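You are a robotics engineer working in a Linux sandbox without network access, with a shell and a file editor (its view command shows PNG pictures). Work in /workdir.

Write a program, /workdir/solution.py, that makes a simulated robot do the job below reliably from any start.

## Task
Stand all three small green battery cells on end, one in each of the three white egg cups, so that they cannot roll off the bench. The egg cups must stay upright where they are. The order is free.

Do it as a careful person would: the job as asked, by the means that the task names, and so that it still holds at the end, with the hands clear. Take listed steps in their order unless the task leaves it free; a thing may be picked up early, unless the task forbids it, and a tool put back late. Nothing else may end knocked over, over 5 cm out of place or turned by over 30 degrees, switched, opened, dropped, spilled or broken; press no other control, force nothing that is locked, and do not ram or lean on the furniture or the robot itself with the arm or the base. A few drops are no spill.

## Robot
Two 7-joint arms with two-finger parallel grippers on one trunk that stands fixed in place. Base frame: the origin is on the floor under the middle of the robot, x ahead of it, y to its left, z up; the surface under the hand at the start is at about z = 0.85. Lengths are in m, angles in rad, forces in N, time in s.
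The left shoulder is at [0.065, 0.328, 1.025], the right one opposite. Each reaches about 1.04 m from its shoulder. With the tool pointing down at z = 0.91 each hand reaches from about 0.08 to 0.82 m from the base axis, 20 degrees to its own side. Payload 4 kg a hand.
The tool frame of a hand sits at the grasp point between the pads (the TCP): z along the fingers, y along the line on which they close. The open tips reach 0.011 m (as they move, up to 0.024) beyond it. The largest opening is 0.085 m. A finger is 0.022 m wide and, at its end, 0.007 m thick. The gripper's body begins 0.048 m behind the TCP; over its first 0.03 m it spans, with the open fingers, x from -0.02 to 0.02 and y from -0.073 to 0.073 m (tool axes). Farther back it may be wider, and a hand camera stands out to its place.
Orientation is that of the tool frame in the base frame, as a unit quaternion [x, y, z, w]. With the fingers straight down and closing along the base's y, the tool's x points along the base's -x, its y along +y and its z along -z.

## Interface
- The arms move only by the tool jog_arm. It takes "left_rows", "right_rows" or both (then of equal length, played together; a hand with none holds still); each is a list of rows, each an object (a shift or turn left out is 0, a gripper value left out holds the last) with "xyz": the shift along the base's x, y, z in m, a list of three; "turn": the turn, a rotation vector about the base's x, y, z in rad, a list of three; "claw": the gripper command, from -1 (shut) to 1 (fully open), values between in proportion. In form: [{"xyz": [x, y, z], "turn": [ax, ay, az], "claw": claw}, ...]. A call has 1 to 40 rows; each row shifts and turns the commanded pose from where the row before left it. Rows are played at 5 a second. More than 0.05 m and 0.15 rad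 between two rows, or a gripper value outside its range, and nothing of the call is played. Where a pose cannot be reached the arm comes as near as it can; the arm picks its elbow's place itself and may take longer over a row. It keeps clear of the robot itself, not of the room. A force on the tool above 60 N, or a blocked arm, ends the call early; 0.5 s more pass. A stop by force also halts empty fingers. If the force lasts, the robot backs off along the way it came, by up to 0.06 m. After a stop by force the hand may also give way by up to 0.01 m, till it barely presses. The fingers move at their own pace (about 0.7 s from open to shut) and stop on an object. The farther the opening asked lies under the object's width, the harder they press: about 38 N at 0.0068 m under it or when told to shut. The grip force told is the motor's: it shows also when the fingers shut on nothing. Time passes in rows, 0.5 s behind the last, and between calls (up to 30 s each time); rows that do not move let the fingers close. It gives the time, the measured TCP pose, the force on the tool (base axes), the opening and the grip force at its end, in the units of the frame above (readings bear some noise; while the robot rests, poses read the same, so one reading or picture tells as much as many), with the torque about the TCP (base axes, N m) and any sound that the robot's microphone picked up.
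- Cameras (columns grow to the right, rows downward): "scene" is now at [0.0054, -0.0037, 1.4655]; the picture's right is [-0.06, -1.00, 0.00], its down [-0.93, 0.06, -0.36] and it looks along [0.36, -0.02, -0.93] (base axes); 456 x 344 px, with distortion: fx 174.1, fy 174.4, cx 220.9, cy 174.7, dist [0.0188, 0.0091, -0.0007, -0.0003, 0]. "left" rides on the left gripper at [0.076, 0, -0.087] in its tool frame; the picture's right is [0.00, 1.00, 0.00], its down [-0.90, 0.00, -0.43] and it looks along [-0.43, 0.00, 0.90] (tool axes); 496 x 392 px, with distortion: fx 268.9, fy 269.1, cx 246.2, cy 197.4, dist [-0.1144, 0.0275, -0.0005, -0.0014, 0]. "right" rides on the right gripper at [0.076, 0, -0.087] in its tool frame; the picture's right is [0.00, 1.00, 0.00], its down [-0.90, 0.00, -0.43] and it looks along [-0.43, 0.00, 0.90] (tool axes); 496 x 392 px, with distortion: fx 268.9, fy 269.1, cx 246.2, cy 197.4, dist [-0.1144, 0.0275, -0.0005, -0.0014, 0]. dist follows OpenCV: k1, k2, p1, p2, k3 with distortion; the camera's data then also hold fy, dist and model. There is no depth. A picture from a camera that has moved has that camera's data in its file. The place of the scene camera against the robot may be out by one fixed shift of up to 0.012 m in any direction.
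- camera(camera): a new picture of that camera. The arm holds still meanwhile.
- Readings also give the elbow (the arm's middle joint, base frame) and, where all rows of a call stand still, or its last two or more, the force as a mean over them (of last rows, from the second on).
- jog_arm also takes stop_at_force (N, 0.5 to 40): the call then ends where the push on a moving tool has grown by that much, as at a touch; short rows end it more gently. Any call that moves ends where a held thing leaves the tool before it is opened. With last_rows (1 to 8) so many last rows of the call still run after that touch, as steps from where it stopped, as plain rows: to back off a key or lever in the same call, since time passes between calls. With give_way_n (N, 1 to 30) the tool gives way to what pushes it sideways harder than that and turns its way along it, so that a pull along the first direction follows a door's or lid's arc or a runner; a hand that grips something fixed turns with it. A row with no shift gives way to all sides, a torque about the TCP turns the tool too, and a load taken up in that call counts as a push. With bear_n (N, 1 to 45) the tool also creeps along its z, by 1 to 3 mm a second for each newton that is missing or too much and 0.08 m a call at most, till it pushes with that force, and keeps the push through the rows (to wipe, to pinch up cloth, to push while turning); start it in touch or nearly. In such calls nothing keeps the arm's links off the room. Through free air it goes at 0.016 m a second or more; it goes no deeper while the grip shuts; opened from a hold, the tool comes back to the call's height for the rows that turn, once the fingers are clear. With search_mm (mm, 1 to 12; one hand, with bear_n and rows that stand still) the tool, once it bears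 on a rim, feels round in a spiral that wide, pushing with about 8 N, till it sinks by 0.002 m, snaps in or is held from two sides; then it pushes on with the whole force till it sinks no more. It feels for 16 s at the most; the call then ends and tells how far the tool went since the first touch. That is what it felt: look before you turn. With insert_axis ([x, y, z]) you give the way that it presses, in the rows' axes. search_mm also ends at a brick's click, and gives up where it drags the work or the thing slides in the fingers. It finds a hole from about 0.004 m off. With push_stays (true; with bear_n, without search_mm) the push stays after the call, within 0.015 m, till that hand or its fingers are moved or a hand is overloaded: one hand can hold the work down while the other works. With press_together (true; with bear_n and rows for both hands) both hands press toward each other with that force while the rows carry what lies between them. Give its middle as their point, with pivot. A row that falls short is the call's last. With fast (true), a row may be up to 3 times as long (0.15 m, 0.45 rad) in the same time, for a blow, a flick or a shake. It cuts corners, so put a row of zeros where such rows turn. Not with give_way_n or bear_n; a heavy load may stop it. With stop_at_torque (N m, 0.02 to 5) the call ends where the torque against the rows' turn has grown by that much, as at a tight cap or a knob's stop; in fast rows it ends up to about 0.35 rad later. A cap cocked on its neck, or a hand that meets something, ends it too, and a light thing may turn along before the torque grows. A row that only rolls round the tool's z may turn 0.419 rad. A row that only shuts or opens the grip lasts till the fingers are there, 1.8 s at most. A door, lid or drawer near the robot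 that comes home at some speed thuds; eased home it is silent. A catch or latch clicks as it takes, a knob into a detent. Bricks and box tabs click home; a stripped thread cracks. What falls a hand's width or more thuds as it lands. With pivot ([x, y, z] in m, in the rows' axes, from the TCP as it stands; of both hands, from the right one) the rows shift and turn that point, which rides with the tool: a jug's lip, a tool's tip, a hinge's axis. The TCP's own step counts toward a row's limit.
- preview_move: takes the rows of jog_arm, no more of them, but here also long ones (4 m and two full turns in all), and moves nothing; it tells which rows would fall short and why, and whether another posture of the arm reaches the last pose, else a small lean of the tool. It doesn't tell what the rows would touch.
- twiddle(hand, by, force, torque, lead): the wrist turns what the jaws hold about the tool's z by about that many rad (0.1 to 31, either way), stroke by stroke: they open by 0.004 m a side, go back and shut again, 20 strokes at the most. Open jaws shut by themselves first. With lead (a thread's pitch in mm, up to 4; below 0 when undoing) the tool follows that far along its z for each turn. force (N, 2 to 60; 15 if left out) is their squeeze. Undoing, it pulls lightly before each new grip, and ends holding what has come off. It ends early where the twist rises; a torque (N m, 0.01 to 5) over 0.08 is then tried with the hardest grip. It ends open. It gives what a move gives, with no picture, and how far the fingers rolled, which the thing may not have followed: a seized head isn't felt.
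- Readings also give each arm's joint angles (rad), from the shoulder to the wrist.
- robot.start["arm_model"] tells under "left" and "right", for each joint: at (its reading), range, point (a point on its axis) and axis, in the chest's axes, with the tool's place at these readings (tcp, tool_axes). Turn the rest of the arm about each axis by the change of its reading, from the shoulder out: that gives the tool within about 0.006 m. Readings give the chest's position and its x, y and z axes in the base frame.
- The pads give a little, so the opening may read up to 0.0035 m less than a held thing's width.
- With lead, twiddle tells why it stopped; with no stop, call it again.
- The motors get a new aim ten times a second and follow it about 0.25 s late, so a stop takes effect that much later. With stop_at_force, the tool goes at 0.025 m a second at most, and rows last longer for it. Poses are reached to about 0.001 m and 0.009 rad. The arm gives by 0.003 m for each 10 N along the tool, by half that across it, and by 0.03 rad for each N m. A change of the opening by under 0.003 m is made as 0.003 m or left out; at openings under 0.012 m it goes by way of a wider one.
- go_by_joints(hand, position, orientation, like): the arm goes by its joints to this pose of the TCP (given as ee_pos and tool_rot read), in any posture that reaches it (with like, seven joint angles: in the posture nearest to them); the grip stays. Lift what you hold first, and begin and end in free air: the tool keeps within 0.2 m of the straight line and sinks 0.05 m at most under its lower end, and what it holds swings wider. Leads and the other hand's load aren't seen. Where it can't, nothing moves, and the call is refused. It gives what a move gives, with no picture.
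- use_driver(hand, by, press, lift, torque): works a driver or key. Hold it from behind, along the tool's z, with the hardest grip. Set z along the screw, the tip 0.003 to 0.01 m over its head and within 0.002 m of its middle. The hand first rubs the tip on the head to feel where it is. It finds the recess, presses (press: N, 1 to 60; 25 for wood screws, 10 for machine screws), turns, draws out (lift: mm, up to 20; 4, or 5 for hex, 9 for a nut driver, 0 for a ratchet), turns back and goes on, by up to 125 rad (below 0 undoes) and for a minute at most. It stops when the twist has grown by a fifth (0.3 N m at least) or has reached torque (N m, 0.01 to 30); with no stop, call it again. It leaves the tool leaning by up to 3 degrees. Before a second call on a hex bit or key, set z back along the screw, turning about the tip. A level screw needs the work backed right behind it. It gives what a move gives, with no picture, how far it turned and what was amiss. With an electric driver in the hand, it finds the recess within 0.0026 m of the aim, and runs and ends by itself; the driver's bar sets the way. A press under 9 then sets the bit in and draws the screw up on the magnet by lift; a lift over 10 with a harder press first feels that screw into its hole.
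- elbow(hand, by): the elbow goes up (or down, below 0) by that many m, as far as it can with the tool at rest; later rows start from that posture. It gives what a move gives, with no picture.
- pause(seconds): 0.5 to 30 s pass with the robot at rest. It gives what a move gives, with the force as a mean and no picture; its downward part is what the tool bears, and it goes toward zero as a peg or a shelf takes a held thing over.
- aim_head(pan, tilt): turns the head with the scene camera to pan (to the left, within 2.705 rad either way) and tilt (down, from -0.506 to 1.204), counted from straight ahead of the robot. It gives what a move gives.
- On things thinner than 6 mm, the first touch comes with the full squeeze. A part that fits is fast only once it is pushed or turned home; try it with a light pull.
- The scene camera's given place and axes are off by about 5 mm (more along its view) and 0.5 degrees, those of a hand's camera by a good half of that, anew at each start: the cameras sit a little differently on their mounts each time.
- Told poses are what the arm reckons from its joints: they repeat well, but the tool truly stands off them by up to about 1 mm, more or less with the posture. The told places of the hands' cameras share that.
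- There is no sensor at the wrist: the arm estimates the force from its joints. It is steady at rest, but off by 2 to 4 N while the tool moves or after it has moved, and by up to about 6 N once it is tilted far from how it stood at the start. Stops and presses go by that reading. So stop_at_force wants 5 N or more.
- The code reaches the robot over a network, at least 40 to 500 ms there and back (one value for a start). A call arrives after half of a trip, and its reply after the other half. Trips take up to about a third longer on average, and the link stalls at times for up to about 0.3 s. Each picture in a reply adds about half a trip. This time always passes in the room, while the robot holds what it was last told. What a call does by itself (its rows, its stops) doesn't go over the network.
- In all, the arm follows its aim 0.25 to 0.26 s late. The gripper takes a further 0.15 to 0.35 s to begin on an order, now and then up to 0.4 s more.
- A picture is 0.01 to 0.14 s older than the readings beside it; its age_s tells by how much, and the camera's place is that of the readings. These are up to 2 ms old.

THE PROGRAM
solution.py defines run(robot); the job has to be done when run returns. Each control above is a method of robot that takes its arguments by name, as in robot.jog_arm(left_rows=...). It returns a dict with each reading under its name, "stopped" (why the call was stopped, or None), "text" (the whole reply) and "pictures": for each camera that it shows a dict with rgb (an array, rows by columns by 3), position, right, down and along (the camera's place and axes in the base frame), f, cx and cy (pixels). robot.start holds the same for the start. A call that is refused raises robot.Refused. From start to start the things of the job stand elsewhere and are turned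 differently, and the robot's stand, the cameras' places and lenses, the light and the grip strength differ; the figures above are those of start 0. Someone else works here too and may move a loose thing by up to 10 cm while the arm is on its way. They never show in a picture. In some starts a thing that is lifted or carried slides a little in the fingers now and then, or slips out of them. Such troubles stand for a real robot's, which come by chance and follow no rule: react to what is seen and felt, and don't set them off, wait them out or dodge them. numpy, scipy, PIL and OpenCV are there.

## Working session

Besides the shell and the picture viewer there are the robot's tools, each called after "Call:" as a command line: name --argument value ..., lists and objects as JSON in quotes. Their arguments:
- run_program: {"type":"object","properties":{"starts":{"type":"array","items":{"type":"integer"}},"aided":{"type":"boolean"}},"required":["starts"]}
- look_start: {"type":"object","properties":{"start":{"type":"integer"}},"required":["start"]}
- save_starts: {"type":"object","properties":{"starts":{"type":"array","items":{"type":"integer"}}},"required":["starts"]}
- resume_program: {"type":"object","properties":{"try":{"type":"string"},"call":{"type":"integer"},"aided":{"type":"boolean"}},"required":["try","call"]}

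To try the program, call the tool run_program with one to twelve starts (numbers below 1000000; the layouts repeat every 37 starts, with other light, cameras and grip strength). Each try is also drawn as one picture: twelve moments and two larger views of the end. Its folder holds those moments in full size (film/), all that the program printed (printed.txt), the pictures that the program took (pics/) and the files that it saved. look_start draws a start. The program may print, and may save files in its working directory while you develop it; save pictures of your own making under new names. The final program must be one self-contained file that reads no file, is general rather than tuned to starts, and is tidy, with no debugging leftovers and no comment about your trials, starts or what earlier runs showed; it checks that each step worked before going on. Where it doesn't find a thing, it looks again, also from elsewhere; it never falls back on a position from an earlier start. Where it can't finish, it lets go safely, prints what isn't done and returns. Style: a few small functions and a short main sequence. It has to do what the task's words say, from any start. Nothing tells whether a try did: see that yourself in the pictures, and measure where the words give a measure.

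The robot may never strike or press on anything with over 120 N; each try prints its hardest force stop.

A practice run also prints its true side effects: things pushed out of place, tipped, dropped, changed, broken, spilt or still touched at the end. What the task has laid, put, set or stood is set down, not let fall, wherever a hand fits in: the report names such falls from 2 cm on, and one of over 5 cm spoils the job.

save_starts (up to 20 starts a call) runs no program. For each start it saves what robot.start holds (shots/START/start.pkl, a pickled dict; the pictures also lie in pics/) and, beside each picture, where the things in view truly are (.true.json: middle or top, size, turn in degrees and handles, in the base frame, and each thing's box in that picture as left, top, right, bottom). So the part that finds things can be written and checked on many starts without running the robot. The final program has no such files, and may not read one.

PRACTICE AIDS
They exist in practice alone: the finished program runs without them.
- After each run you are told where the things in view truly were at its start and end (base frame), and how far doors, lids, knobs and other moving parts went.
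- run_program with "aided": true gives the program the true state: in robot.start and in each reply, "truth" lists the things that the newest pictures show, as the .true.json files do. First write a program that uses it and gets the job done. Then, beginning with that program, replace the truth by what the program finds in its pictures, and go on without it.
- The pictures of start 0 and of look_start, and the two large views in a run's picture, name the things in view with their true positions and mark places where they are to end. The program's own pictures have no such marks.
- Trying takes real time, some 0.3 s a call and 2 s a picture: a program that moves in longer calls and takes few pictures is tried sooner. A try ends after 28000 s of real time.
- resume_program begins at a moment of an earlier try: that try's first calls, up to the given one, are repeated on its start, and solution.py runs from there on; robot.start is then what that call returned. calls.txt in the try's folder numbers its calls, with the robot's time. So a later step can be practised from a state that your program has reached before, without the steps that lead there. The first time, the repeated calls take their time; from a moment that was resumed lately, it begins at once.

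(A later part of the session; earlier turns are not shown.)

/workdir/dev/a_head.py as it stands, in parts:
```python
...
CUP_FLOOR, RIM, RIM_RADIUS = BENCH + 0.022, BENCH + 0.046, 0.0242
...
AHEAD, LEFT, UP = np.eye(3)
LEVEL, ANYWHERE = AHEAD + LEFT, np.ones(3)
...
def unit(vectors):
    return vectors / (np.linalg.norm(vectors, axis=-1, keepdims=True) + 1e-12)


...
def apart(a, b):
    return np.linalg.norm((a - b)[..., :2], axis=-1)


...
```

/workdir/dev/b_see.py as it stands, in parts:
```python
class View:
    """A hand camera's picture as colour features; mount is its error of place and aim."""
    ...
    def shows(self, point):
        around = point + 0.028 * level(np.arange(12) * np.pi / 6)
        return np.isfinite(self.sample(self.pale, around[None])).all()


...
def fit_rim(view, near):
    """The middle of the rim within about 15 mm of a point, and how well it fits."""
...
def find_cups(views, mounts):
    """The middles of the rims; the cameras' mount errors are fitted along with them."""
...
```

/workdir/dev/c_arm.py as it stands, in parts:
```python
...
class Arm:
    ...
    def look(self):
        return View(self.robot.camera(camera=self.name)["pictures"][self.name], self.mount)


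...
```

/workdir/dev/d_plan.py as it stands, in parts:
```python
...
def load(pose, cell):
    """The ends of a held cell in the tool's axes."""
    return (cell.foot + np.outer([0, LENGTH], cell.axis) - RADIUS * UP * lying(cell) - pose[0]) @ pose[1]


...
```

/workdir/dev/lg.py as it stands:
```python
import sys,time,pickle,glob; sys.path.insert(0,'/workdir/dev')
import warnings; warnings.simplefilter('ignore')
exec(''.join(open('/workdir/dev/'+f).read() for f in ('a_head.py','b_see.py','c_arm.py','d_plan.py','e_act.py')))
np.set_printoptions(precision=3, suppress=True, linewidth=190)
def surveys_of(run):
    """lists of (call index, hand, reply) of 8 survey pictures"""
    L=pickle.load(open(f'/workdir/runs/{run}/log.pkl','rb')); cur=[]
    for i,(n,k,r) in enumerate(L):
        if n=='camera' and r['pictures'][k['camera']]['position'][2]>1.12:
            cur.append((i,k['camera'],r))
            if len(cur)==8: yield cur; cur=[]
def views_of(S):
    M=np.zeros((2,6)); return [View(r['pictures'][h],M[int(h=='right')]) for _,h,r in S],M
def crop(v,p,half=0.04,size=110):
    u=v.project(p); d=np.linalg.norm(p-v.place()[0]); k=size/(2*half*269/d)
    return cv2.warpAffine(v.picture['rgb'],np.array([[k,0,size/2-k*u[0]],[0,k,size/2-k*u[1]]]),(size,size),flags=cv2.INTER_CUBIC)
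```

```bash
cd /workdir/runs; for s in 1 5 7 12; do echo == $s; cut -c1-200 007_start$s/dev.txt | sed 's/cups \[[^]]*\] //; s/mounts.*//; s/(.* hand): the force on the tool changed.*//' | grep -v preview; done
```

```text
== 1
[16 27] survey cells ['[ 0.261 -0.019  0.857]@125/0', '[0.351 0.188 0.857]@34/0', '[0.299 0.071 0.857]@181/0'] front 0.228 back 0.428 
[18 27] plan right cost 0.0 UP open 0.024 cell [ 0.261 -0.019  0.857]@125/0 tilt 45 az 125 -> [ 0.364 -0.076  0.897]@0/90 az 164
[23 48] lower -1.1 mm
[43 82] survey cells ['[ 0.287 -0.094  0.857]@123/0', '[0.352 0.187 0.857]@34/0', '[0.299 0.071 0.857]@181/0'] front 0.230 back 0.428 
[45 82] plan right cost 0.5 UP open 0.024 cell [ 0.287 -0.094  0.857]@123/0 tilt 55 az 123 -> [ 0.365 -0.076  0.897]@0/90 az 164
[50 103] lower -1.0 mm
[51 104] pick_up [ 0.285 -0.095  0.857]@125/0 moved [-2.003 -0.823] opening 0.0136
[52 104] sticks_out 1.0
[55 112] sticks_out -0.5
[55 112] aim_at_cup shift [0.652 1.818 1.172] opening 0.0136
[57 117] stopped stopped in row 21 
[57 117] lower 1.3 mm
[74 145] survey cells ['[ 0.363 -0.074  0.897]@338/84', '[0.352 0.188 0.857]@34/0', '[0.298 0.071 0.857]@180/0'] front 0.228 back 0.428 
[83 145] plan right cost 7.2 move open 0.024 cell [0.298 0.071 0.857]@180/0 tilt 30 az 180 -> [0.313 0.09  0.857]@180/0 az 180
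[88 173] lower -1.2 mm
[89 174] pick_up [0.299 0.069 0.857]@180/0 moved [ 0.538 -1.836] opening 0.0136
[93 182] lower -0.7 mm
[112 213] survey cells ['[ 0.362 -0.075  0.897]@333/81', '[0.312 0.091 0.857]@181/0', '[0.351 0.187 0.857]@34/0'] front 0.228 back 0.428 
[113 213] plan right cost 0.5 UP open 0.024 cell [0.312 0.091 0.857]@181/0 tilt 35 az 181 -> [0.343 0.019 0.897]@0/90 az 149
[118 230] lower -0.9 mm
[119 232] pick_up [0.314 0.089 0.857]@180/0 moved [ 1.985 -1.582] opening 0.0136
[120 232] sticks_out 0.0
[123 237] sticks_out 0.5
[123 237] aim_at_cup shift [0.731 0.574 2.227] opening 0.0136
[125 243] stopped stopped in row 18 
[125 243] lower 3.4 mm
[142 271] survey cells ['[ 0.363 -0.075  0.897]@345/81', '[0.342 0.021 0.897]@61/83', '[0.351 0.188 0.857]@34/0'] front 0.228 back 0.428 
[152 271] plan left cost 9.1 move open 0.024 cell [0.351 0.188 0.857]@34/0 tilt 45 az 214 -> [0.293 0.24  0.857]@80/0 az 260
[157 294] stopped stopped in row 21 
[157 294] lower -1.1 mm
[158 295] pick_up [0.351 0.184 0.857]@33/0 moved [ 0.18  -3.483] opening 0.0136
[162 304] lower -0.7 mm
[181 336] survey cells ['[ 0.363 -0.075  0.897]@339/84', '[0.342 0.021 0.897]@73/86', '[0.292 0.247 0.857]@79/0'] front 0.228 back 0.428 
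[182 336] plan left cost 1.7 UP open 0.024 cell [0.292 0.247 0.857]@79/0 tilt 45 az 79 -> [0.418 0.212 0.897]@0/90 az 210
[187 351] lower -1.0 mm
[188 352] pick_up [0.291 0.248 0.857]@79/0 moved [-1.308  0.906] opening 0.0136
[189 352] sticks_out 1.0
[192 357] sticks_out 1.5
[192 357] aim_at_cup shift [-0.036  2.116  1.994] opening 0.0136
[194 363] stopped stopped in row 17 
[194 363] lower 2.6 mm
[211 391] survey cells ['[ 0.363 -0.074  0.897]@316/85', '[0.416 0.216 0.897]@215/87', '[0.342 0.02  0.897]@110/86'] front 0.228 back 0.428 
[211 391] end real 462
== 5
[18 32] survey cells ['[0.309 0.364 0.857]@85/0', '[0.349 0.02  0.857]@179/0', '[ 0.355 -0.169  0.857]@351/0'] front 0.280 back 0.449 
[20 32] plan right cost 0.5 UP open 0.024 cell [0.349 0.02  0.857]@179/0 tilt 35 az 179 -> [ 0.439 -0.035  0.897]@0/90 az 164
[25 48] lower -0.0 mm
[45 83] survey cells ['[0.31  0.365 0.857]@85/0', '[ 0.354 -0.169  0.857]@351/0', '[ 0.355 -0.065  0.857]@181/0'] front 0.280 back 0.449 
[59 83] plan right cost 10.5 move open 0.064 cell [ 0.354 -0.169  0.857]@351/0 tilt 30 az 261 -> [0.365 0.    0.857]@180/0 az 89
[64 122] lower -0.2 mm
[65 124] pick_up [ 0.353 -0.169  0.857]@353/0 moved [-1.549  0.334] opening 0.0500
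[69 137] lower -0.2 mm
[88 172] survey cells ['[0.309 0.365 0.857]@85/0', '[ 0.362 -0.001  0.857]@179/0', '[ 0.355 -0.065  0.857]@181/0'] front 0.280 back 0.449 
[90 172] plan right cost 0.5 UP open 0.024 cell [ 0.362 -0.001  0.857]@179/0 tilt 35 az 179 -> [ 0.439 -0.035  0.897]@0/90 az 164
[95 188] lower -0.9 mm
[96 190] pick_up [0.36  0.    0.857]@179/0 moved [-1.744  1.285] opening 0.0137
[97 190] sticks_out 0.5
[100 196] sticks_out 1.0
[100 196] aim_at_cup shift [0.326 3.029 1.761] opening 0.0137
[102 202] stopped stopped in row 19 
[102 202] lower 1.8 mm
[121 236] survey cells ['[ 0.438 -0.035  0.897]@349/85', '[0.31  0.364 0.857]@84/0', '[ 0.355 -0.065  0.857]@181/0'] front 0.280 back 0.449 
[129 236] plan right cost 12.9 move open 0.042 cell [ 0.355 -0.065  0.857]@181/0 tilt 15 az 216 -> [0.365 0.    0.857]@180/0 az 180
[134 268] lower -0.2 mm
[135 270] pick_up [ 0.355 -0.063  0.857]@181/0 moved [-0.481  1.377] opening 0.0137
[139 278] lower -0.6 mm
[156 304] survey cells ['[ 0.438 -0.035  0.897]@346/84', '[0.31  0.365 0.857]@85/0', '[ 0.368 -0.     0.857]@178/0'] front 0.280 back 0.449 
[158 304] plan right cost 0.5 UP open 0.024 cell [ 0.368 -0.     0.857]@178/0 tilt 35 az 178 -> [ 0.312 -0.115  0.897]@0/90 az 135
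[163 321] lower -1.6 mm
[164 322] pick_up [0.367 0.001 0.857]@179/0 moved [-1.343  1.053] opening 0.0137
[165 322] sticks_out -0.5
[168 328] sticks_out 1.5
[168 328] aim_at_cup shift [1.247 1.431 2.455] opening 0.0137
[170 333] stopped stopped in row 18 
[170 333] lower 2.6 mm
[189 367] survey cells ['[ 0.306 -0.115  0.897]@198/85', '[ 0.438 -0.035  0.897]@353/85', '[0.31  0.365 0.857]@85/0'] front 0.280 back 0.449 
[192 367] plan left cost 20.6 UP open 0.024 cell [0.31  0.365 0.857]@85/0 tilt 35 az 85 -> [0.388 0.234 0.897]@0/90 az 240
[197 392] lower -1.5 mm
[198 393] pick_up [0.309 0.364 0.857]@85/0 moved [-0.516 -0.454] opening 0.0137
[199 393] sticks_out 2.0
[202 398] sticks_out 0.0
[202 398] aim_at_cup shift [-5.468  4.02   6.582] opening 0.0137
[204 402] stopped stopped in row 11 
[204 402] lower 24.9 mm
[207 411] lower -0.3 mm
[224 438] survey cells ['[ 0.306 -0.114  0.897]@197/85', '[ 0.438 -0.035  0.897]@338/85', '[0.309 0.359 0.857]@85/0'] front 0.280 back 0.449 
[227 438] plan right cost 15.6 move open 0.042 cell [0.309 0.359 0.857]@85/0 tilt 15 az 230 -> [0.345 0.09  0.857]@100/0 az 280
[232 464] lower -1.4 mm
[233 466] pick_up [0.307 0.358 0.857]@84/0 moved [-1.445 -0.83 ] opening 0.0137
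[237 475] stopped stopped in row 21 
[237 475] lower -0.0 mm
[254 503] survey cells ['[ 0.306 -0.115  0.897]@196/85', '[ 0.437 -0.035  0.897]@336/85', '[0.341 0.092 0.857]@98/0'] front 0.280 back 0.449 
[255 503] plan left cost 0.5 UP open 0.024 cell [0.341 0.092 0.857]@98/0 tilt 35 az 98 -> [0.387 0.234 0.897]@0/90 az 240
[260 518] lower -1.4 mm
[261 520] pick_up [0.341 0.093 0.857]@99/0 moved [-0.041  1.617] opening 0.0137
[262 520] sticks_out 0.0
[265 524] sticks_out 0.5
[265 524] aim_at_cup shift [-0.524  1.794  3.524] opening 0.0137
[267 530] stopped stopped in row 18 
[267 530] lower 2.6 mm
[286 560] survey cells ['[ 0.307 -0.115  0.897]@229/86', '[ 0.437 -0.035  0.897]@345/85', '[0.385 0.237 0.897]@58/87'] front 0.280 back 0.449 
[286 560] end real 677
== 7
[16 28] survey cells ['[ 0.355 -0.007  0.857]@348/0', '[ 0.413 -0.182  0.857]@172/0', '[0.389 0.179 0.857]@304/0'] front 0.278 back 0.447 
[17 28] plan left cost 0.5 UP open 0.024 cell [ 0.413 -0.182  0.857]@172/0 tilt 35 az 172 -> [ 0.437 -0.268  0.897]@0/90 az 164
[22 43] lower -1.7 mm
[23 44] pick_up [ 0.412 -0.184  0.857]@172/0 moved [-0.89 -1.36] opening 0.0136
[24 44] sticks_out 0.0
[27 51] sticks_out 3.0
[27 51] aim_at_cup shift [-1.332 -2.561  1.742] opening 0.0136
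[29 56] stopped stopped in row 18 
[29 56] lower 3.9 mm
[46 86] survey cells ['[ 0.435 -0.266  0.897]@101/86', '[ 0.355 -0.007  0.857]@348/0', '[0.389 0.179 0.857]@304/0'] front 0.278 back 0.447 
[52 86] plan left cost 10.1 move open 0.024 cell [ 0.355 -0.007  0.857]@348/0 tilt 15 az 168 -> [0.323 0.    0.857]@240/0 az 59
[57 106] lower -0.7 mm
[58 108] pick_up [ 0.353 -0.008  0.857]@348/0 moved [-1.787 -1.097] opening 0.0136
[62 118] lower -0.2 mm
[81 152] survey cells ['[ 0.436 -0.266  0.897]@112/85', '[0.322 0.    0.857]@240/0', '[0.389 0.179 0.857]@304/0'] front 0.278 back 0.447 
[82 152] plan left cost 0.0 UP open 0.024 cell [0.322 0.    0.857]@240/0 tilt 45 az 240 -> [ 0.401 -0.059  0.897]@0/90 az 164
[87 170] lower -0.6 mm
[88 172] pick_up [ 0.321 -0.     0.857]@239/0 moved [-0.49  -0.502] opening 0.0136
[89 172] sticks_out 0.5
[92 181] sticks_out 0.0
[92 181] aim_at_cup shift [-0.295 -1.301 -0.808] opening 0.0136
[94 186] stopped stopped in row 18 
[94 186] lower 1.9 mm
[111 216] survey cells ['[ 0.399 -0.06   0.897]@260/87', '[ 0.435 -0.266  0.897]@99/86', '[0.389 0.179 0.857]@304/0'] front 0.278 back 0.447 
[113 216] plan right cost 11.2 move open 0.033 cell [0.389 0.179 0.857]@304/0 tilt 30 az 142 -> [0.343 0.18  0.857]@100/0 az 280
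[118 233] lower -0.8 mm
[119 234] pick_up [0.391 0.179 0.857]@303/0 moved [ 2.076 -0.186] opening 0.0136
[123 248] lower -0.3 mm
[140 277] survey cells ['[ 0.398 -0.059  0.897]@226/85', '[ 0.435 -0.266  0.897]@81/85', '[0.334 0.18  0.857]@99/0'] front 0.278 back 0.447 
[141 277] plan left cost 0.5 UP open 0.024 cell [0.334 0.18  0.857]@99/0 tilt 35 az 99 -> [0.368 0.101 0.897]@0/90 az 240
[146 292] lower -0.6 mm
[147 293] pick_up [0.334 0.179 0.857]@99/0 moved [-0.038 -0.646] opening 0.0136
[148 293] sticks_out 0.5
[151 299] sticks_out 1.5
[151 299] aim_at_cup shift [-1.524  0.489  1.342] opening 0.0136
[153 305] stopped stopped in row 19 
[153 305] lower 2.3 mm
[172 337] survey cells ['[0.364 0.103 0.897]@62/85', '[ 0.398 -0.06   0.897]@232/84', '[ 0.435 -0.266  0.897]@104/86'] front 0.278 back 0.447 
[172 337] end real 390
== 12
[18 40] survey cells ['[0.313 0.207 0.857]@262/0', '[0.407 0.09  0.857]@263/0', '[ 0.337 -0.024  0.857]@143/0'] front 0.280 back 0.468 
[20 40] plan right cost 0.1 UP open 0.024 cell [ 0.337 -0.024  0.857]@143/0 tilt 45 az 143 -> [ 0.458 -0.096  0.897]@0/90 az 164
[25 62] lower -0.2 mm
[26 63] pick_up [ 0.337 -0.023  0.857]@144/0 moved [0.102 0.84 ] opening 0.0136
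[27 63] sticks_out 0.5
[30 71] sticks_out 0.0
[30 71] aim_at_cup shift [0.696 1.847 0.861] opening 0.0136
[32 78] stopped stopped in row 19 
[32 78] lower 2.8 mm
[49 113] survey cells ['[ 0.458 -0.099  0.895]@226/70', '[0.313 0.207 0.857]@262/0', '[0.407 0.091 0.857]@263/0'] front 0.280 back 0.468 
[55 113] plan right cost 7.4 move open 0.024 cell [0.313 0.207 0.857]@262/0 tilt 15 az 262 -> [0.365 0.18  0.857]@180/0 az 180
[60 138] lower -1.4 mm
[61 139] pick_up [0.315 0.206 0.857]@261/0 moved [ 1.954 -0.972] opening 0.0136
[65 150] stopped stopped in row 21 
[65 150] lower 0.3 mm
[84 189] survey cells ['[ 0.459 -0.099  0.896]@236/72', '[0.407 0.09  0.857]@264/0', '[0.364 0.179 0.857]@180/0'] front 0.280 back 0.469 
[85 189] plan right cost 0.0 UP open 0.024 cell [0.364 0.179 0.857]@180/0 tilt 45 az 180 -> [0.428 0.231 0.897]@0/90 az 164
[90 209] lower -1.2 mm
[91 210] pick_up [0.365 0.179 0.857]@179/0 moved [ 1.612 -0.167] opening 0.0136
[92 210] sticks_out -0.5
[95 218] sticks_out -1.0
[95 218] aim_at_cup shift [ 2.157 -0.655  1.65 ] opening 0.0136
[97 225] stopped stopped in row 20 
[97 225] lower 1.9 mm
[114 261] survey cells ['[ 0.459 -0.096  0.897]@303/84', '[0.425 0.23  0.897]@233/85', '[0.407 0.09  0.857]@264/0'] front 0.280 back 0.469 
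[116 261] plan left cost 9.3 move open 0.064 cell [0.407 0.09  0.857]@264/0 tilt 30 az 174 -> [0.365 0.09  0.857]@180/0 az 89
[121 281] lower -2.1 mm
[122 283] pick_up [0.405 0.091 0.857]@264/0 moved [-2.157  0.185] opening 0.0499
[126 295] stopped stopped in row 21 
[126 295] lower 1.3 mm
[145 335] survey cells ['[ 0.458 -0.099  0.896]@232/70', '[0.426 0.231 0.897]@225/86', '[0.357 0.085 0.857]@179/0'] front 0.280 back 0.469 
[146 335] plan right cost 0.0 UP open 0.024 cell [0.357 0.085 0.857]@179/0 tilt 45 az 179 -> [0.45  0.03  0.897]@0/90 az 164
[151 356] lower -1.2 mm
[152 358] pick_up [0.357 0.084 0.857]@179/0 moved [-0.029 -0.79 ] opening 0.0136
[153 358] sticks_out 0.5
[156 365] sticks_out 0.5
[156 365] aim_at_cup shift [1.476 1.512 4.243] opening 0.0136
[158 372] stopped stopped in row 18 
[158 372] lower 1.8 mm
[175 407] survey cells ['[ 0.457 -0.1    0.895]@226/69', '[0.426 0.23  0.897]@223/86', '[0.446 0.031 0.897]@98/84'] front 0.280 back 0.469 
[176 407] plan left cost 15.2 UP open 0.024 cell [ 0.457 -0.1    0.895]@226/69 tilt 48 az 155 -> [ 0.458 -0.096  0.897]@0/90 az 180
[181 425] stopped stopped in row 12 
[181 425] lower 20.6 mm
[198 462] survey cells ['[ 0.458 -0.1    0.896]@231/70', '[0.426 0.23  0.897]@238/87', '[0.446 0.031 0.897]@105/85'] front 0.280 back 0.469 
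[198 462] end real 498
```

```bash
cd /workdir/dev; cat > shown.py <<'E'
import sys,pickle,numpy as np,cv2
# usage: shown.py out run:call ...
ims=[]; C={}
for a in sys.argv[2:]:
    run,cs=a.split(':')
    L=pickle.load(open(f'/workdir/runs/{run}/log.pkl','rb'))
    for c in cs.split(','):
        n,k,r=L[int(c)-1]
        im=list(r['pictures'].values())[0]['rgb'].copy()
        cv2.putText(im,f'{run[4:]} {c}',(5,18),0,0.6,(255,255,0),2); ims.append(im)
while len(ims)%3: ims.append(ims[0]*0)
cv2.imwrite(sys.argv[1],np.vstack([np.hstack(ims[i:i+3]) for i in range(0,len(ims),3)])[...,::-1])
E
python shown.py m.png 007_start15:209,212,147 007_start17:65,68,161 && echo ok
```

```text
ok
```

View /workdir/dev/m.png

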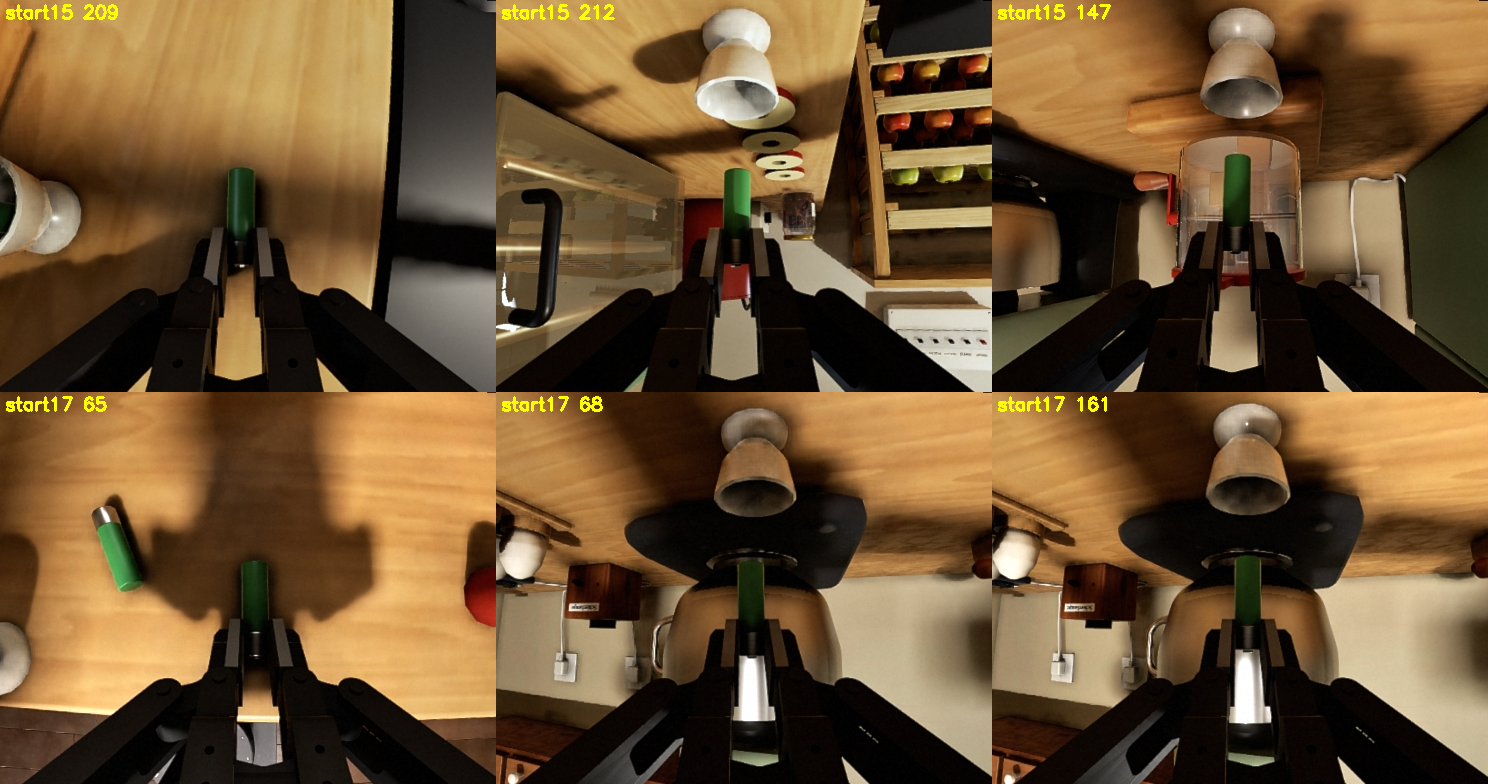

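```bash
cd /workdir/dev; cat > calls.py <<'E'
import sys,pickle,numpy as np
from scipy.spatial.transform import Rotation as R
np.set_printoptions(precision=4,suppress=True,linewidth=200)
run,hand,a,b=sys.argv[1:5]
L=pickle.load(open(f'/workdir/runs/{run}/log.pkl','rb'))
for i in range(int(a)-1,int(b)):
    n,k,r=L[i]
    if hand+'_ee_pos' not in r: print(i+1,n); continue
    rows=k.get(hand+'_rows',[])
    s=np.sum([x.get('xyz',[0,0,0]) for x in rows],0) if rows else ''
    print(i+1,n,len(rows),s,'->',np.array(r[hand+'_ee_pos']),'F',np.round(r[hand+'_force'],1),'T',np.round(r[hand+'_wrist_torque'],2),'o',r[hand+'_opening'],r[hand+'_finger_force'],'j',np.round(r[hand+'_joint angles'],1),(r.get('stopped') or '')[:20])
E
python calls.py 007_start5 left 194 207; python calls.py 007_start15 right 139 150; python shown.py m.png 007_start5:195,199,202 007_start15:140,144,147 && echo ok
```

```text
194 jog_arm 18 [ 0.0316 -0.1625 -0.1694] -> [0.3052 0.3923 0.9589] F [-0.1  1.8  2. ] T [ 0.11 -0.09  0.05] o 0.0235 0.1 j [-0.6  0.3  0.2  2.  -0.4  1.3  2.7] 
195 camera
196 jog_arm 1 [-0.0006 -0.0004  0.    ] -> [0.3038 0.392  0.9589] F [-1.5  1.4  2. ] T [ 0.13 -0.22  0.07] o 0.0235 0.1 j [-0.6  0.3  0.2  2.  -0.4  1.3  2.7] 
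197 jog_arm 21 [ 0.      0.     -0.0832] -> [0.3046 0.392  0.8758] F [-0.9 -0.5  2.5] T [ 0.35 -0.14  0.07] o 0.0235 0.2 j [-0.6  0.5  0.1  2.1 -0.5  1.1  2.8] 
198 jog_arm 1 [0 0 0] -> [0.3048 0.3922 0.8761] F [0.6 0.  4.4] T [ 0.41 -0.21  0.12] o 0.0137 42.8 j [-0.6  0.5  0.1  2.1 -0.5  1.1  2.8] 
199 camera
200 jog_arm 3 [0.     0.     0.0832] -> [0.3037 0.3912 0.9583] F [-1.5 -0.4  1.9] T [ 0.45 -0.16  0.14] o 0.0137 42.8 j [-0.6  0.3  0.1  2.  -0.4  1.3  2.6] 
201 jog_arm 12 [ 0.0662 -0.1714  0.0275] -> [0.3702 0.22   0.9862] F [ 2.2 -2.1  0.8] T [0.24 0.44 0.82] o 0.0137 42.4 j [ 0.6  0.5 -0.7  2.   0.9  1.6  0.4] 
202 camera
203 jog_arm 1 [-0.0055  0.004   0.0066] -> [0.3644 0.2247 0.9926] F [ 2.3 -2.1 -0.2] T [0.39 0.16 0.79] o 0.0137 42.9 j [ 0.6  0.5 -0.7  2.   0.9  1.7  0.4] 
204 jog_arm 22 [ 0.     0.    -0.076] -> [0.3647 0.2242 0.9516] F [ 1.7 -2.5  1.8] T [0.16 0.28 0.67] o 0.0137 42.9 j [ 0.6  0.6 -0.7  2.1  1.   1.6  0.3] stopped in row 11 (l
205 jog_arm 2 [0.     0.     0.0365] -> [0.3645 0.2245 0.988 ] F [ 3.2 -2.8  0.1] T [0.37 0.39 0.82] o 0.0137 43.0 j [ 0.6  0.5 -0.7  2.   0.9  1.6  0.4] 
206 jog_arm 12 [-0.0537  0.1629 -0.0275] -> [0.3113 0.3878 0.9605] F [-2.3 -0.5  1.4] T [ 0.4  -0.46  0.17] o 0.0137 43.1 j [-0.7  0.3  0.1  2.  -0.4  1.3  2.6] 
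207 jog_arm 21 [ 0.      0.     -0.0832] -> [0.3105 0.3873 0.877 ] F [-0.8  0.8  1.7] T [ 0.18 -0.13  0.18] o 0.0137 42.9 j [-0.7  0.5  0.1  2.1 -0.5  1.1  2.7] 
139 jog_arm 16 [ 0.0332  0.6405 -0.1694] -> [0.3087 0.0854 0.9615] F [1.6 2.2 2.3] T [-0.3   0.48 -0.45] o 0.0235 0.1 j [ 1.   0.5 -0.6  1.8  1.   1.1 -2. ] 
140 camera
141 jog_arm 1 [-0.0006 -0.002   0.    ] -> [0.3083 0.0844 0.961 ] F [1.3 1.6 3. ] T [-0.3   0.4  -0.37] o 0.0235 0.0 j [ 1.   0.5 -0.6  1.8  1.   1.1 -2. ] 
142 jog_arm 21 [ 0.      0.     -0.0832] -> [0.3075 0.0842 0.8765] F [3.6 0.9 2.2] T [-0.04  0.73 -0.22] o 0.0235 0.1 j [ 1.1  0.6 -0.5  1.9  1.2  1.  -2.3] 
143 jog_arm 1 [0 0 0] -> [0.3075 0.0842 0.8765] F [3.5 0.8 2.1] T [-0.03  0.69 -0.19] o 0.0137 22.8 j [ 1.1  0.6 -0.5  1.9  1.2  1.  -2.3] 
144 camera
145 jog_arm 3 [0.     0.     0.0832] -> [0.3085 0.0836 0.9602] F [1.4 2.5 0.8] T [-0.27  0.05 -0.56] o 0.0137 22.8 j [ 1.   0.5 -0.6  1.8  1.   1.1 -2. ] 
146 jog_arm 21 [ 0.0844 -0.0362  0.0275] -> [0.3922 0.0484 0.9874] F [2.2 3.5 1.9] T [-0.12  0.3  -0.75] o 0.0137 23.2 j [ 0.9  0.7 -0.7  1.7  1.3  1.6  0.7] 
147 camera
148 jog_arm 1 [0.0018 0.0029 0.0071] -> [0.3933 0.0512 0.994 ] F [2.5 3.3 0.7] T [-0.22  0.13 -0.83] o 0.0137 22.9 j [ 0.9  0.7 -0.7  1.7  1.3  1.6  0.8] 
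149 jog_arm 22 [ 0.     0.    -0.076] -> [0.3938 0.0518 0.9281] F [1.5 3.5 5.4] T [-0.11  0.38 -0.69] o 0.0137 23.1 j [ 0.9  0.8 -0.7  1.8  1.4  1.6  0.6] stopped in row 19 (r
150 jog_arm 1 [0 0 0] -> [0.3938 0.0518 0.9281] F [1.1 3.3 4.6] T [-0.15  0.38 -0.68] o 0.0235 0.1 j [ 0.9  0.8 -0.7  1.8  1.4  1.6  0.6] 
ok
```

View /workdir/dev/m.png

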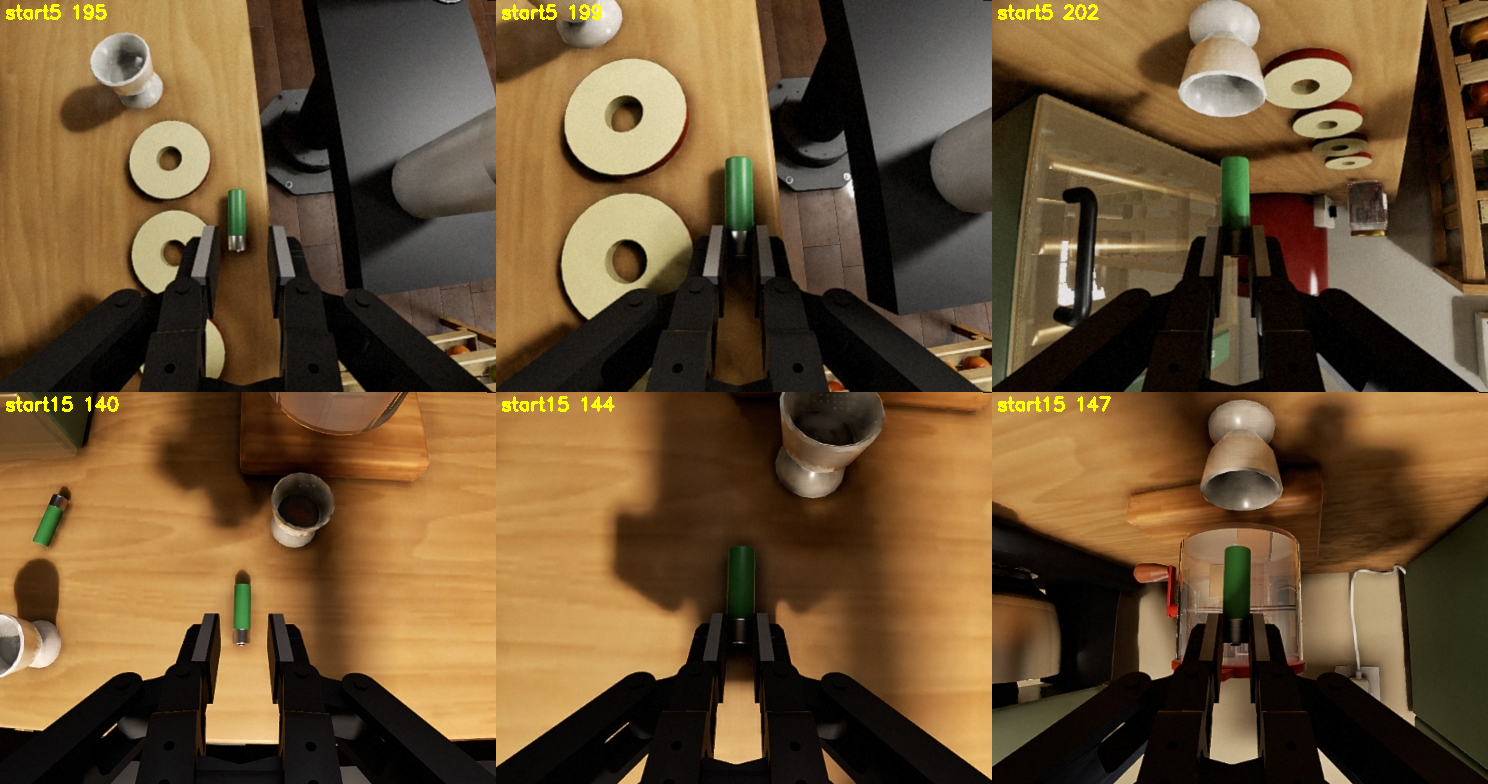

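```bash
cd /workdir/dev; cat > drift.py <<'E'
import sys,pickle,numpy as np
from scipy.spatial.transform import Rotation as R
np.set_printoptions(precision=1,suppress=True,linewidth=200)
for run in sys.argv[1:]:
  L=pickle.load(open(f'/workdir/runs/{run}/log.pkl','rb'))
  for hand in ('left','right'):
    aim=None; last=np.zeros(3)
    for i,(n,k,r) in enumerate(L):
        if hand+'_ee_pos' not in r: continue
        p=np.array(r[hand+'_ee_pos']); q=R.from_quat(r[hand+'_tool_rot'])
        if aim is None: aim,rot=p.copy(),q; continue
        for x in k.get(hand+'_rows',[]) if n=='jog_arm' else []:
            aim+=x.get('xyz',[0,0,0]); rot=R.from_rotvec(x.get('turn',[0,0,0]))*rot
        if r.get('stopped') and hand+'_rows' in k: aim,rot=p.copy(),q
        e=(p-aim)*1000
        if np.linalg.norm(e-last)>3: print(run,hand,i+1,n,len(k.get(hand+'_rows',[])),e,'rot',(q*rot.inv()).as_rotvec()*1000,'prev',L[i-1][0],(L[i-1][2].get('stopped') or '')[:30],(r.get('stopped') or '')[:30])
        last=e
    print(run,hand,'end',e,(q*rot.inv()).as_rotvec()*1000)
E
python drift.py 007_start5 007_start15 007_start1 | cut -c1-170; python - <<'E'
import pickle
L=pickle.load(open('/workdir/runs/007_start5/log.pkl','rb'))
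print(L[203][2]['stopped'])
E
```

```text
007_start5 left 204 jog_arm 22 [0. 0. 0.] rot [0. 0. 0.] prev jog_arm  stopped in row 11 (left hand):
007_start5 left 267 jog_arm 22 [0. 0. 0.] rot [0. 0. 0.] prev jog_arm  stopped in row 18 (left hand):
007_start5 left end [-1.5  0.9 -0.3] [1.1 2.6 3.1]
007_start5 right 170 jog_arm 22 [0. 0. 0.] rot [0. 0. 0.] prev jog_arm  stopped in row 18 (right hand)
007_start5 right 237 jog_arm 21 [0. 0. 0.] rot [0. 0. 0.] prev jog_arm  stopped in row 21 (right hand)
007_start5 right end [-2.2 -1.3 -0.4] [-4.9 -6.6 -2.3]
007_start15 left 207 jog_arm 21 [0. 0. 0.] rot [0. 0. 0.] prev jog_arm  stopped in row 21 (left hand):
007_start15 left 269 jog_arm 21 [0. 0. 0.] rot [0. 0. 0.] prev jog_arm  stopped in row 21 (left hand):
007_start15 left end [-1.9  1.3 -1.7] [ 1.5 -3.7  0.5]
007_start15 right 149 jog_arm 22 [0. 0. 0.] rot [0. 0. 0.] prev jog_arm  stopped in row 19 (right hand)
007_start15 right end [-7.7 -7.  -4.9] [-0.4 -6.3 -0.5]
007_start1 left 157 jog_arm 21 [0. 0. 0.] rot [0. 0. 0.] prev jog_arm  stopped in row 21 (left hand):
007_start1 left end [-1.4  1.3 -0.2] [-2.3  5.5  5. ]
007_start1 right 125 jog_arm 22 [0. 0. 0.] rot [0. 0. 0.] prev jog_arm  stopped in row 18 (right hand)
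007_start1 right end [-4.7 -3.2 -1.4] [ 6.4 10.3  4. ]
stopped in row 11 (left hand): the force on the tool changed by as much as was asked; the commanded pose now lies on the row's line, as far along as the tool got
```

```bash
cd /workdir/dev; sed 's/if np.linalg.norm(e-last)>3:/if n!="camera" and (hand+"_rows" in k or k.get("hand")==hand) and hand=="left" and i<125:/; s/,(L\[i-1\]\[2\].get(.stopped.) or ..)\[:30\]//' drift.py > drift2.py; python drift2.py 007_start5 | cut -c17-110 | head -50
```

```text
3 jog_arm 28 [ 0.2 -0.3 -0.2] rot [ 1.4 -4.2  0.3] prev jog_arm 
4 elbow 0 [ 0.2 -0.2 -0.3] rot [ 1.4 -4.2  0.3] prev jog_arm 
5 go_by_joints 0 [-0.1 -0.9  0.4] rot [ 2.2 -6.1  0.3] prev elbow 
6 jog_arm 6 [ 0.3 -1.9  0.5] rot [ 5.9 -1.6 -2.1] prev go_by_joints 
9 jog_arm 11 [-0.3 -1.5  0.2] rot [ 1.1 -3.7 -4.2] prev camera 
12 jog_arm 12 [-0.2 -1.4  0.2] rot [-3.4  5.4 -2.9] prev camera 
15 jog_arm 10 [-0.2 -1.3  0.5] rot [ 0.5  4.2 -1.9] prev camera 
18 jog_arm 27 [-1.6 -0.1 -0.1] rot [-0.1 -0.5  1.1] prev camera 
33 jog_arm 6 [-1.2 -0.6 -0.1] rot [ 7.4 -0.3 -1.9] prev jog_arm 
36 jog_arm 11 [-0.8 -0.6 -0.3] rot [ 0.8  0.2 -2.2] prev camera 
39 jog_arm 12 [-1.3 -0.8  0.2] rot [-2.   4.  -2.7] prev camera 
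42 jog_arm 10 [-2.1 -0.9  0.2] rot [ 2.7  2.5 -1.6] prev camera 
45 jog_arm 27 [-2.4  1.2 -0.6] rot [ 4.8 -7.2  1.1] prev camera 
76 jog_arm 6 [-1.9 -0.1 -0.3] rot [ 3.5 -5.7  3.3] prev jog_arm 
79 jog_arm 11 [-2.3  0.3  0.1] rot [-1.5 -1.7 -0.6] prev camera 
82 jog_arm 12 [-2.9  0.3  0.2] rot [-3.6 -0.4 -1.5] prev camera 
85 jog_arm 10 [-3.3 -0.1 -0.2] rot [ 1.   2.2 -3.8] prev camera 
88 jog_arm 27 [-4.   1.4 -0.7] rot [-2.3 -5.8  0.3] prev camera 
109 jog_arm 6 [-4.1 -0.1 -0.8] rot [ 6.2 -1.6 -4.9] prev jog_arm 
112 jog_arm 11 [-3.9  0.6 -0.5] rot [-3.5 -3.7 -0.9] prev camera 
115 jog_arm 12 [-4.4  0.5 -0.4] rot [-3.4  8.2 -2.9] prev camera 
118 jog_arm 10 [-5.   0.7 -0.7] rot [ 9.1  1.1 -2.8] prev camera 
121 jog_arm 27 [-5.5  2.1 -1.4] rot [-2.  -1.3 -1.5] prev camera 
end [-1.5  0.9 -0.3] [1.1 2.6 3.1]
 end [-2.2 -1.3 -0.4] [-4.9 -6.6 -2.3]
```

```bash
cd /workdir/dev; python - <<'E'
import pickle
L=pickle.load(open('/workdir/runs/007_start7/log.pkl','rb'))
print([t for t in L[26][2]['truth'] if 'cell' in str(t) or 'egg cup' in str(t)][:4])
print(L[26][2].keys())
E
cat data.py | head -40
```

```text
[{'name': 'rechargeable cell', 'centre': [0.389, 0.18, 0.857], 'size': [0.013, 0.05, 0.013], 'yaw': 33.0, 'tilt': 0, 'foot_top_z': [0.85, 0.863]}, {'name': 'egg cup', 'top': [0.37, 0.1, 0.872], 'size': [0.025, 0.025], 'yaw': 47.0}, {'name': 'rechargeable cell', 'centre': [0.354, -0.008, 0.857], 'size': [0.013, 0.05, 0.013], 'yaw': 78.0, 'tilt': 0, 'foot_top_z': [0.85, 0.863]}, {'name': 'egg cup', 'top': [0.402, -0.06, 0.872], 'size': [0.025, 0.025], 'yaw': 167.0}]
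dict_keys(['stopped', 'taken', 'truth', 'pictures'])
import pickle,glob,json,numpy as np
def truth(s):
    T=json.load(open(f'/workdir/shots/{s%37}/pics/000_scene.true.json'))['things']
    cups=[np.array(t['top'][:2]) for t in T if t['name']=='egg cup' and 'top' in t]
    cells=[(np.array(t['centre']),np.radians(t['yaw']-90)) for t in T if 'cell' in t['name']]
    return cups,cells
def surveys():
    for f in sorted(glob.glob('/workdir/runs/005_start*/log.pkl'),key=lambda f:int(f.split('start')[1].split('/')[0])):
        s=int(f.split('start')[1].split('/')[0]); L=pickle.load(open(f,'rb'))
        yield s,[l[1:4] for l in L if l[0]=='pic']
```

```bash
cd /workdir/dev; cat > acc.py <<'E'
from lg import *
import pickle
np.set_printoptions(precision=1)
def pose_of(r,h): return np.array(r[h+'_ee_pos']),Rotation.from_quat(r[h+'_tool_rot']).as_matrix()
def cells_of(r): return [t for t in r.get('truth',[]) if 'cell' in t['name']]
def cups_of(r): return [np.r_[t['top'][:2],RIM] for t in r.get('truth',[]) if t['name']=='egg cup' and 'top' in t]
def events(run):
    L=pickle.load(open(f'/workdir/runs/{run}/log.pkl','rb'))
    for i,(n,k,r) in enumerate(L):
        for h in ('left','right'):
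            if n=='jog_arm' and k.get(h+'_rows')==[{'claw':-1.0}] and i+9<len(L) and L[i+1][0]=='camera' and L[i+4][0]=='camera':
                yield L,i,h
if __name__=='__main__':
  for run in sys.argv[1:]:
    for L,i,h in events(run):
        g=pose_of(L[i][2],h); c=min(cells_of(L[i+1][2]),key=lambda t:np.linalg.norm(t['centre']-g[0]))
        m=(np.array(c['centre'])-g[0])@g[1]
        hov=pose_of(L[i+3][2],h); c2=min(cells_of(L[i+4][2]),key=lambda t:np.linalg.norm(t['centre']-hov[0])); m2=(np.array(c2['centre'])-hov[0])@hov[1]
        if not (L[i+6][2].get('stopped') and 'claw' in str(L[i+7][1])): continue
        rel=pose_of(L[i+6][2],h); pred=rel[0]+rel[1]@m2
        fin=min([t for l in L[i+8:i+30] for t in cells_of(l[2])],key=lambda t:np.linalg.norm(t['centre']-pred))
        cup=min([t for l in L[i:i+30] for t in cups_of(l[2])],key=lambda t:apart(t,pred))
        f=unit(rel[1][:,2]*LEVEL); A=np.array([f,np.cross(UP,f),UP]); 
        print(run[4:],i,h[0],'inhand',m*1000,'slid',(m2-m)*1000,'tilt',c2['tilt'],'final-pred',A@(fin['centre']-pred)*1000,'final-cup',(A@(fin['centre']-cup))[:2]*1000,fin['tilt'])
E
python acc.py $(cd ../runs; ls -d 007_* 006_*)
```

```text
start0 34 r inhand [ 8.8 -0.7 31.5] slid [0.8 0.5 0.6] tilt 90 final-pred [ 0.4 -0.5  0.3] final-cup [ 1.2 -0.7] 90
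start0 147 r inhand [ 9.4 -0.2 30.5] slid [-0.7 -0.1  0. ] tilt 90 final-pred [-1.  -0.  -0.5] final-cup [-4.  3.] 90
start0 318 r inhand [ 7.5  0.2 29.1] slid [ 0.3 -0.4  0.7] tilt 90 final-pred [-0.3  0.3  0.3] final-cup [0.5 0.9] 90
start9 36 l inhand [ 8.4 -1.  31.7] slid [ 1.9  0.4 -0.6] tilt 90 final-pred [ 1.   0.9 -0.1] final-cup [-1.  -0.3] 90
start9 102 r inhand [ 7.1  0.5 29.8] slid [ 1.4 -0.8 -0.4] tilt 90 final-pred [0.3 0.4 0.3] final-cup [-4.1  1.1] 90
start9 267 r inhand [ 7.1  0.3 29.4] slid [1.5 0.3 0.1] tilt 90 final-pred [ 0.6 -0.8  0.1] final-cup [ 0.5 -0.9] 90
start1 50 r inhand [ 4.1  0.2 34. ] slid [-0.6 -1.1  0.5] tilt 90 final-pred [ 0.  -0.   0.1] final-cup [-1.2  0.7] 90
start1 118 r inhand [10.5  0.2 31.3] slid [1.6 0.2 1.3] tilt 90 final-pred [ 0.5 -0.8 -0.1] final-cup [-3.1 -0.6] 90
start1 187 l inhand [ 7.9 -1.2 33.8] slid [-0.6  0.5  0.8] tilt 92 final-pred [ 0.6 -0.7 -0.3] final-cup [-1.1  4.1] 90
start12 25 r inhand [ 6.5 -0.5 33.4] slid [1.4 1.  1.4] tilt 93 final-pred [ 1.4 -0.1  1. ] final-cup [0. 0.] 90
start12 90 r inhand [ 7.3 -0.  33. ] slid [ 0.   0.4 -0.4] tilt 90 final-pred [-0.7 -0.2 -0.7] final-cup [-3.9 -1. ] 90
start12 151 r inhand [ 9.2 -0.1 34.9] slid [1.1 0.9 0.1] tilt 90 final-pred [-0.2 -0.5  0.5] final-cup [-5.3  0.6] 90
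start15 25 l inhand [10.5  0.6 31. ] slid [ 0.8 -0.7  0.7] tilt 92 final-pred [ 1.1 -0.1  0.5] final-cup [ 1. -1.] 90
start15 142 r inhand [13.1 -1.4 32.9] slid [ 2.3  2.8 -0.1] tilt 90 final-pred [0.1 1.  0.2] final-cup [-5.6  1.5] 90
start2 24 l inhand [10.8 -0.7 31.3] slid [-0.3  0.3 -0.2] tilt 90 final-pred [-0.1  0.9 -0.4] final-cup [-3.5 -2. ] 90
start23 48 l inhand [ 8.6  0.5 34.6] slid [-0.6  0.2 -0.1] tilt 90 final-pred [-0.6  0.1 -0.5] final-cup [-1.3 -4.8] 90
start5 95 r inhand [11.   0.7 31.3] slid [-0.2 -2.5  1.1] tilt 90 final-pred [-0.2  0.3  0.9] final-cup [-1.9 -0.5] 90
start5 163 r inhand [12.5  0.4 31.7] slid [-1.2 -2.2  0.6] tilt 90 final-pred [-0.3 -0.2 -0.3] final-cup [-3.5 -3.6] 90
start5 260 l inhand [12.8 -0.2 32.1] slid [-0.1  0.3  1. ] tilt 90 final-pred [-0.   0.2  0.2] final-cup [1.5 5.5] 90
start7 22 l inhand [12.  -0.1 31.5] slid [-0.9  0.6 -0.3] tilt 90 final-pred [ 0.8 -0.6 -1.7] final-cup [-3.4  1.2] 90
start7 87 l inhand [ 5.2  0.  31.3] slid [-0.5  0.6  0.9] tilt 93 final-pred [ 1.5 -0.1 -0.6] final-cup [-1.9 -0.5] 90
start7 146 l inhand [ 9.8  0.  31.1] slid [ 0.3 -0.8  0.5] tilt 90 final-pred [-0.2 -0.2 -0.1] final-cup [-0.3  4.5] 90
```

```bash
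cd /workdir/dev; export OMP_NUM_THREADS=1; cat > mkcache.py <<'E'
from acc import *
import os
# cache: for each run, surveys (pictures, mounts, cups, truth) and pick/hover pictures
for run in sys.argv[1:]:
    if os.path.exists(f'cache/{run}.pkl'): continue
    L=pickle.load(open(f'/workdir/runs/{run}/log.pkl','rb')); S=[]; H=[]
    for s in surveys_of(run):
        V,M=views_of(s); cups=find_cups(V,M)
        tc={}; 
        for _,_,r in s:
            for t in cells_of(r): tc[tuple(t['centre'])]=t
        S.append(dict(i=s[0][0],pics=[(h,r['pictures'][h]) for _,h,r in s],M=M.copy(),cups=cups,tcups=np.unique([c for _,_,r in s for c in cups_of(r)],axis=0),tcells=list(tc.values())))
    for _,i,h in events(run):
        s=[s for s in S if s['i']<i][-1]
        H.append(dict(i=i,h=h,M=s['M'],cups=s['cups'],tcups=s['tcups'],pick=(pose_of(L[i][2],h),L[i+1][2]['pictures'][h],cells_of(L[i+1][2])),hover=(pose_of(L[i+3][2],h),L[i+4][2]['pictures'][h],cells_of(L[i+4][2]))))
    pickle.dump((S,H),open(f'cache/{run}.pkl','wb'))
E
mkdir -p cache; R=($(cd ../runs; ls -d 007_* 006_*)); (python mkcache.py ${R[@]:0:5} & python mkcache.py ${R[@]:5}; wait); ls cache
cat > t_hover.py <<'E'
from acc import *
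E=[]
for f in sorted(glob.glob('cache/*.pkl')):
    S,H=pickle.load(open(f,'rb'))
    for e in H:
        pose,pic,tc=e['hover']; v=View(pic,e['M'][int(e['h']=='right')])
        cup=min(e['cups'],key=lambda c:apart(c,pose[0])); t=min(e['tcups'],key=lambda c:apart(c,cup))
        fw=unit(pose[1][:,2]*LEVEL); A=np.array([fw,np.cross(UP,fw)])
        rim,sc=fit_rim(v,cup)
        E.append(np.r_[A@(cup-t),A@(rim-t)]*1000); print(f[10:-4],e['i'],E[-1],'%.2f'%sc,round(np.degrees(np.arccos(-pose[1][2,2]))))
E=np.array(E); print(E.mean(0),E.std(0))
E
python t_hover.py
```

```text
006_start0.pkl
006_start9.pkl
007_start1.pkl
007_start12.pkl
007_start15.pkl
007_start17.pkl
007_start2.pkl
007_start23.pkl
007_start5.pkl
007_start7.pkl
start0 34 [-1.4 -0.6 -1.   0.8] 0.87 55
start0 147 [-1.9  1.3 -1.7  0.4] 0.88 55
start0 318 [ 0.  -1.1 -0.2  0.2] 0.87 55
start9 36 [ 0.4 -0.8 -2.4 -0.8] 0.86 55
start9 102 [-0.5  1.2 -1.  -1.2] 0.87 55
start9 267 [ 0.5 -0.2 -1.  -0.3] 0.84 55
start1 50 [ 0.3  1.3 -1.   1.6] 0.85 35
start1 118 [-1.4  0.8 -2.   0.1] 0.83 55
start1 187 [-1.5  2.5 -1.2  3.1] 0.79 45
start12 25 [ 0.  -0.6  0.5 -1.1] 0.83 45
start12 90 [-2.  -0.6  0.8 -0.6] 0.87 45
start12 151 [-0.5  0.2 -0.3 -0.5] 0.83 45
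start15 25 [-1.1  0.6  2.7  1.3] 0.59 55
start15 142 [-0.4  0.8 -0.2 -0.9] 0.77 55
start15 207 [-0.6 -0.4 -0.1 -1.5] 0.85 55
start15 238 [-0.5  0.1 -1.4 -1. ] 0.85 55
start15 269 [-0.1 -0.2 -0.7 -0.7] 0.85 55
start15 300 [-0.1 -0.4  0.  -0.2] 0.85 55
start17 63 [-0.6 -1.5 -1.2  0.1] 0.44 55
start17 94 [-1.3 -1.6 -2.5 -0.2] 0.39 55
start17 125 [-0.5 -1.5 -2.2  0.8] 0.48 55
start17 156 [-0.6 -1.4 -2.1 -0.3] 0.45 55
start2 24 [-1.2 -0.7  0.4  1. ] 0.78 55
start23 48 [ 0.4 -0.7 -3.   1.1] 0.93 45
start5 95 [ 0.4 -0.7 -2.5  2. ] 0.82 55
start5 163 [-0.2 -0.5 -3.3  0.9] 0.82 55
start5 197 [-0.2 -0.7 -1.1 -0.5] 0.83 55
start5 260 [ 0.  -0.5 -0.3 -0.5] 0.81 55
start7 22 [-0.8  2.1 -4.9  0.7] 0.63 55
start7 87 [-1.4  0.4 -2.6  0.2] 0.81 45
start7 146 [-0.1  2.  -2.   1.7] 0.85 55
[-0.5 -0.  -1.2  0.2] [0.7 1.1 1.4 1.1]
```

```bash
cd /workdir/dev; export OMP_NUM_THREADS=1; cat > t_in.py <<'E'
from acc import *
rows=[]
for run,k,near in (('007_start12',1,(0.458,-0.095)),('007_start2',2,(0.328,-0.325))):
    s=pickle.load(open(f'cache/{run}.pkl','rb'))[0][k]
    V=[View(p,s['M'][int(h=='right')]) for h,p in s['pics']]
    p=np.r_[near,RIM]; V=[v for v in V if v.shows(p)]
    a=[crop(v,p,0.04,160) for v in V]
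    for v in V: v.picture=dict(v.picture,rgb=np.dstack([np.clip(np.nan_to_num(v.green)*400+80,0,255).astype('u1')]*3))
    b=[crop(v,p,0.04,160) for v in V]
    for r in (a,b): rows.append(np.hstack(r+[r[0]*0]*(8-len(r))))
cv2.imwrite('m.png',np.vstack(rows)[...,::-1])
E
python t_in.py && echo ok
```

```text
ok
```

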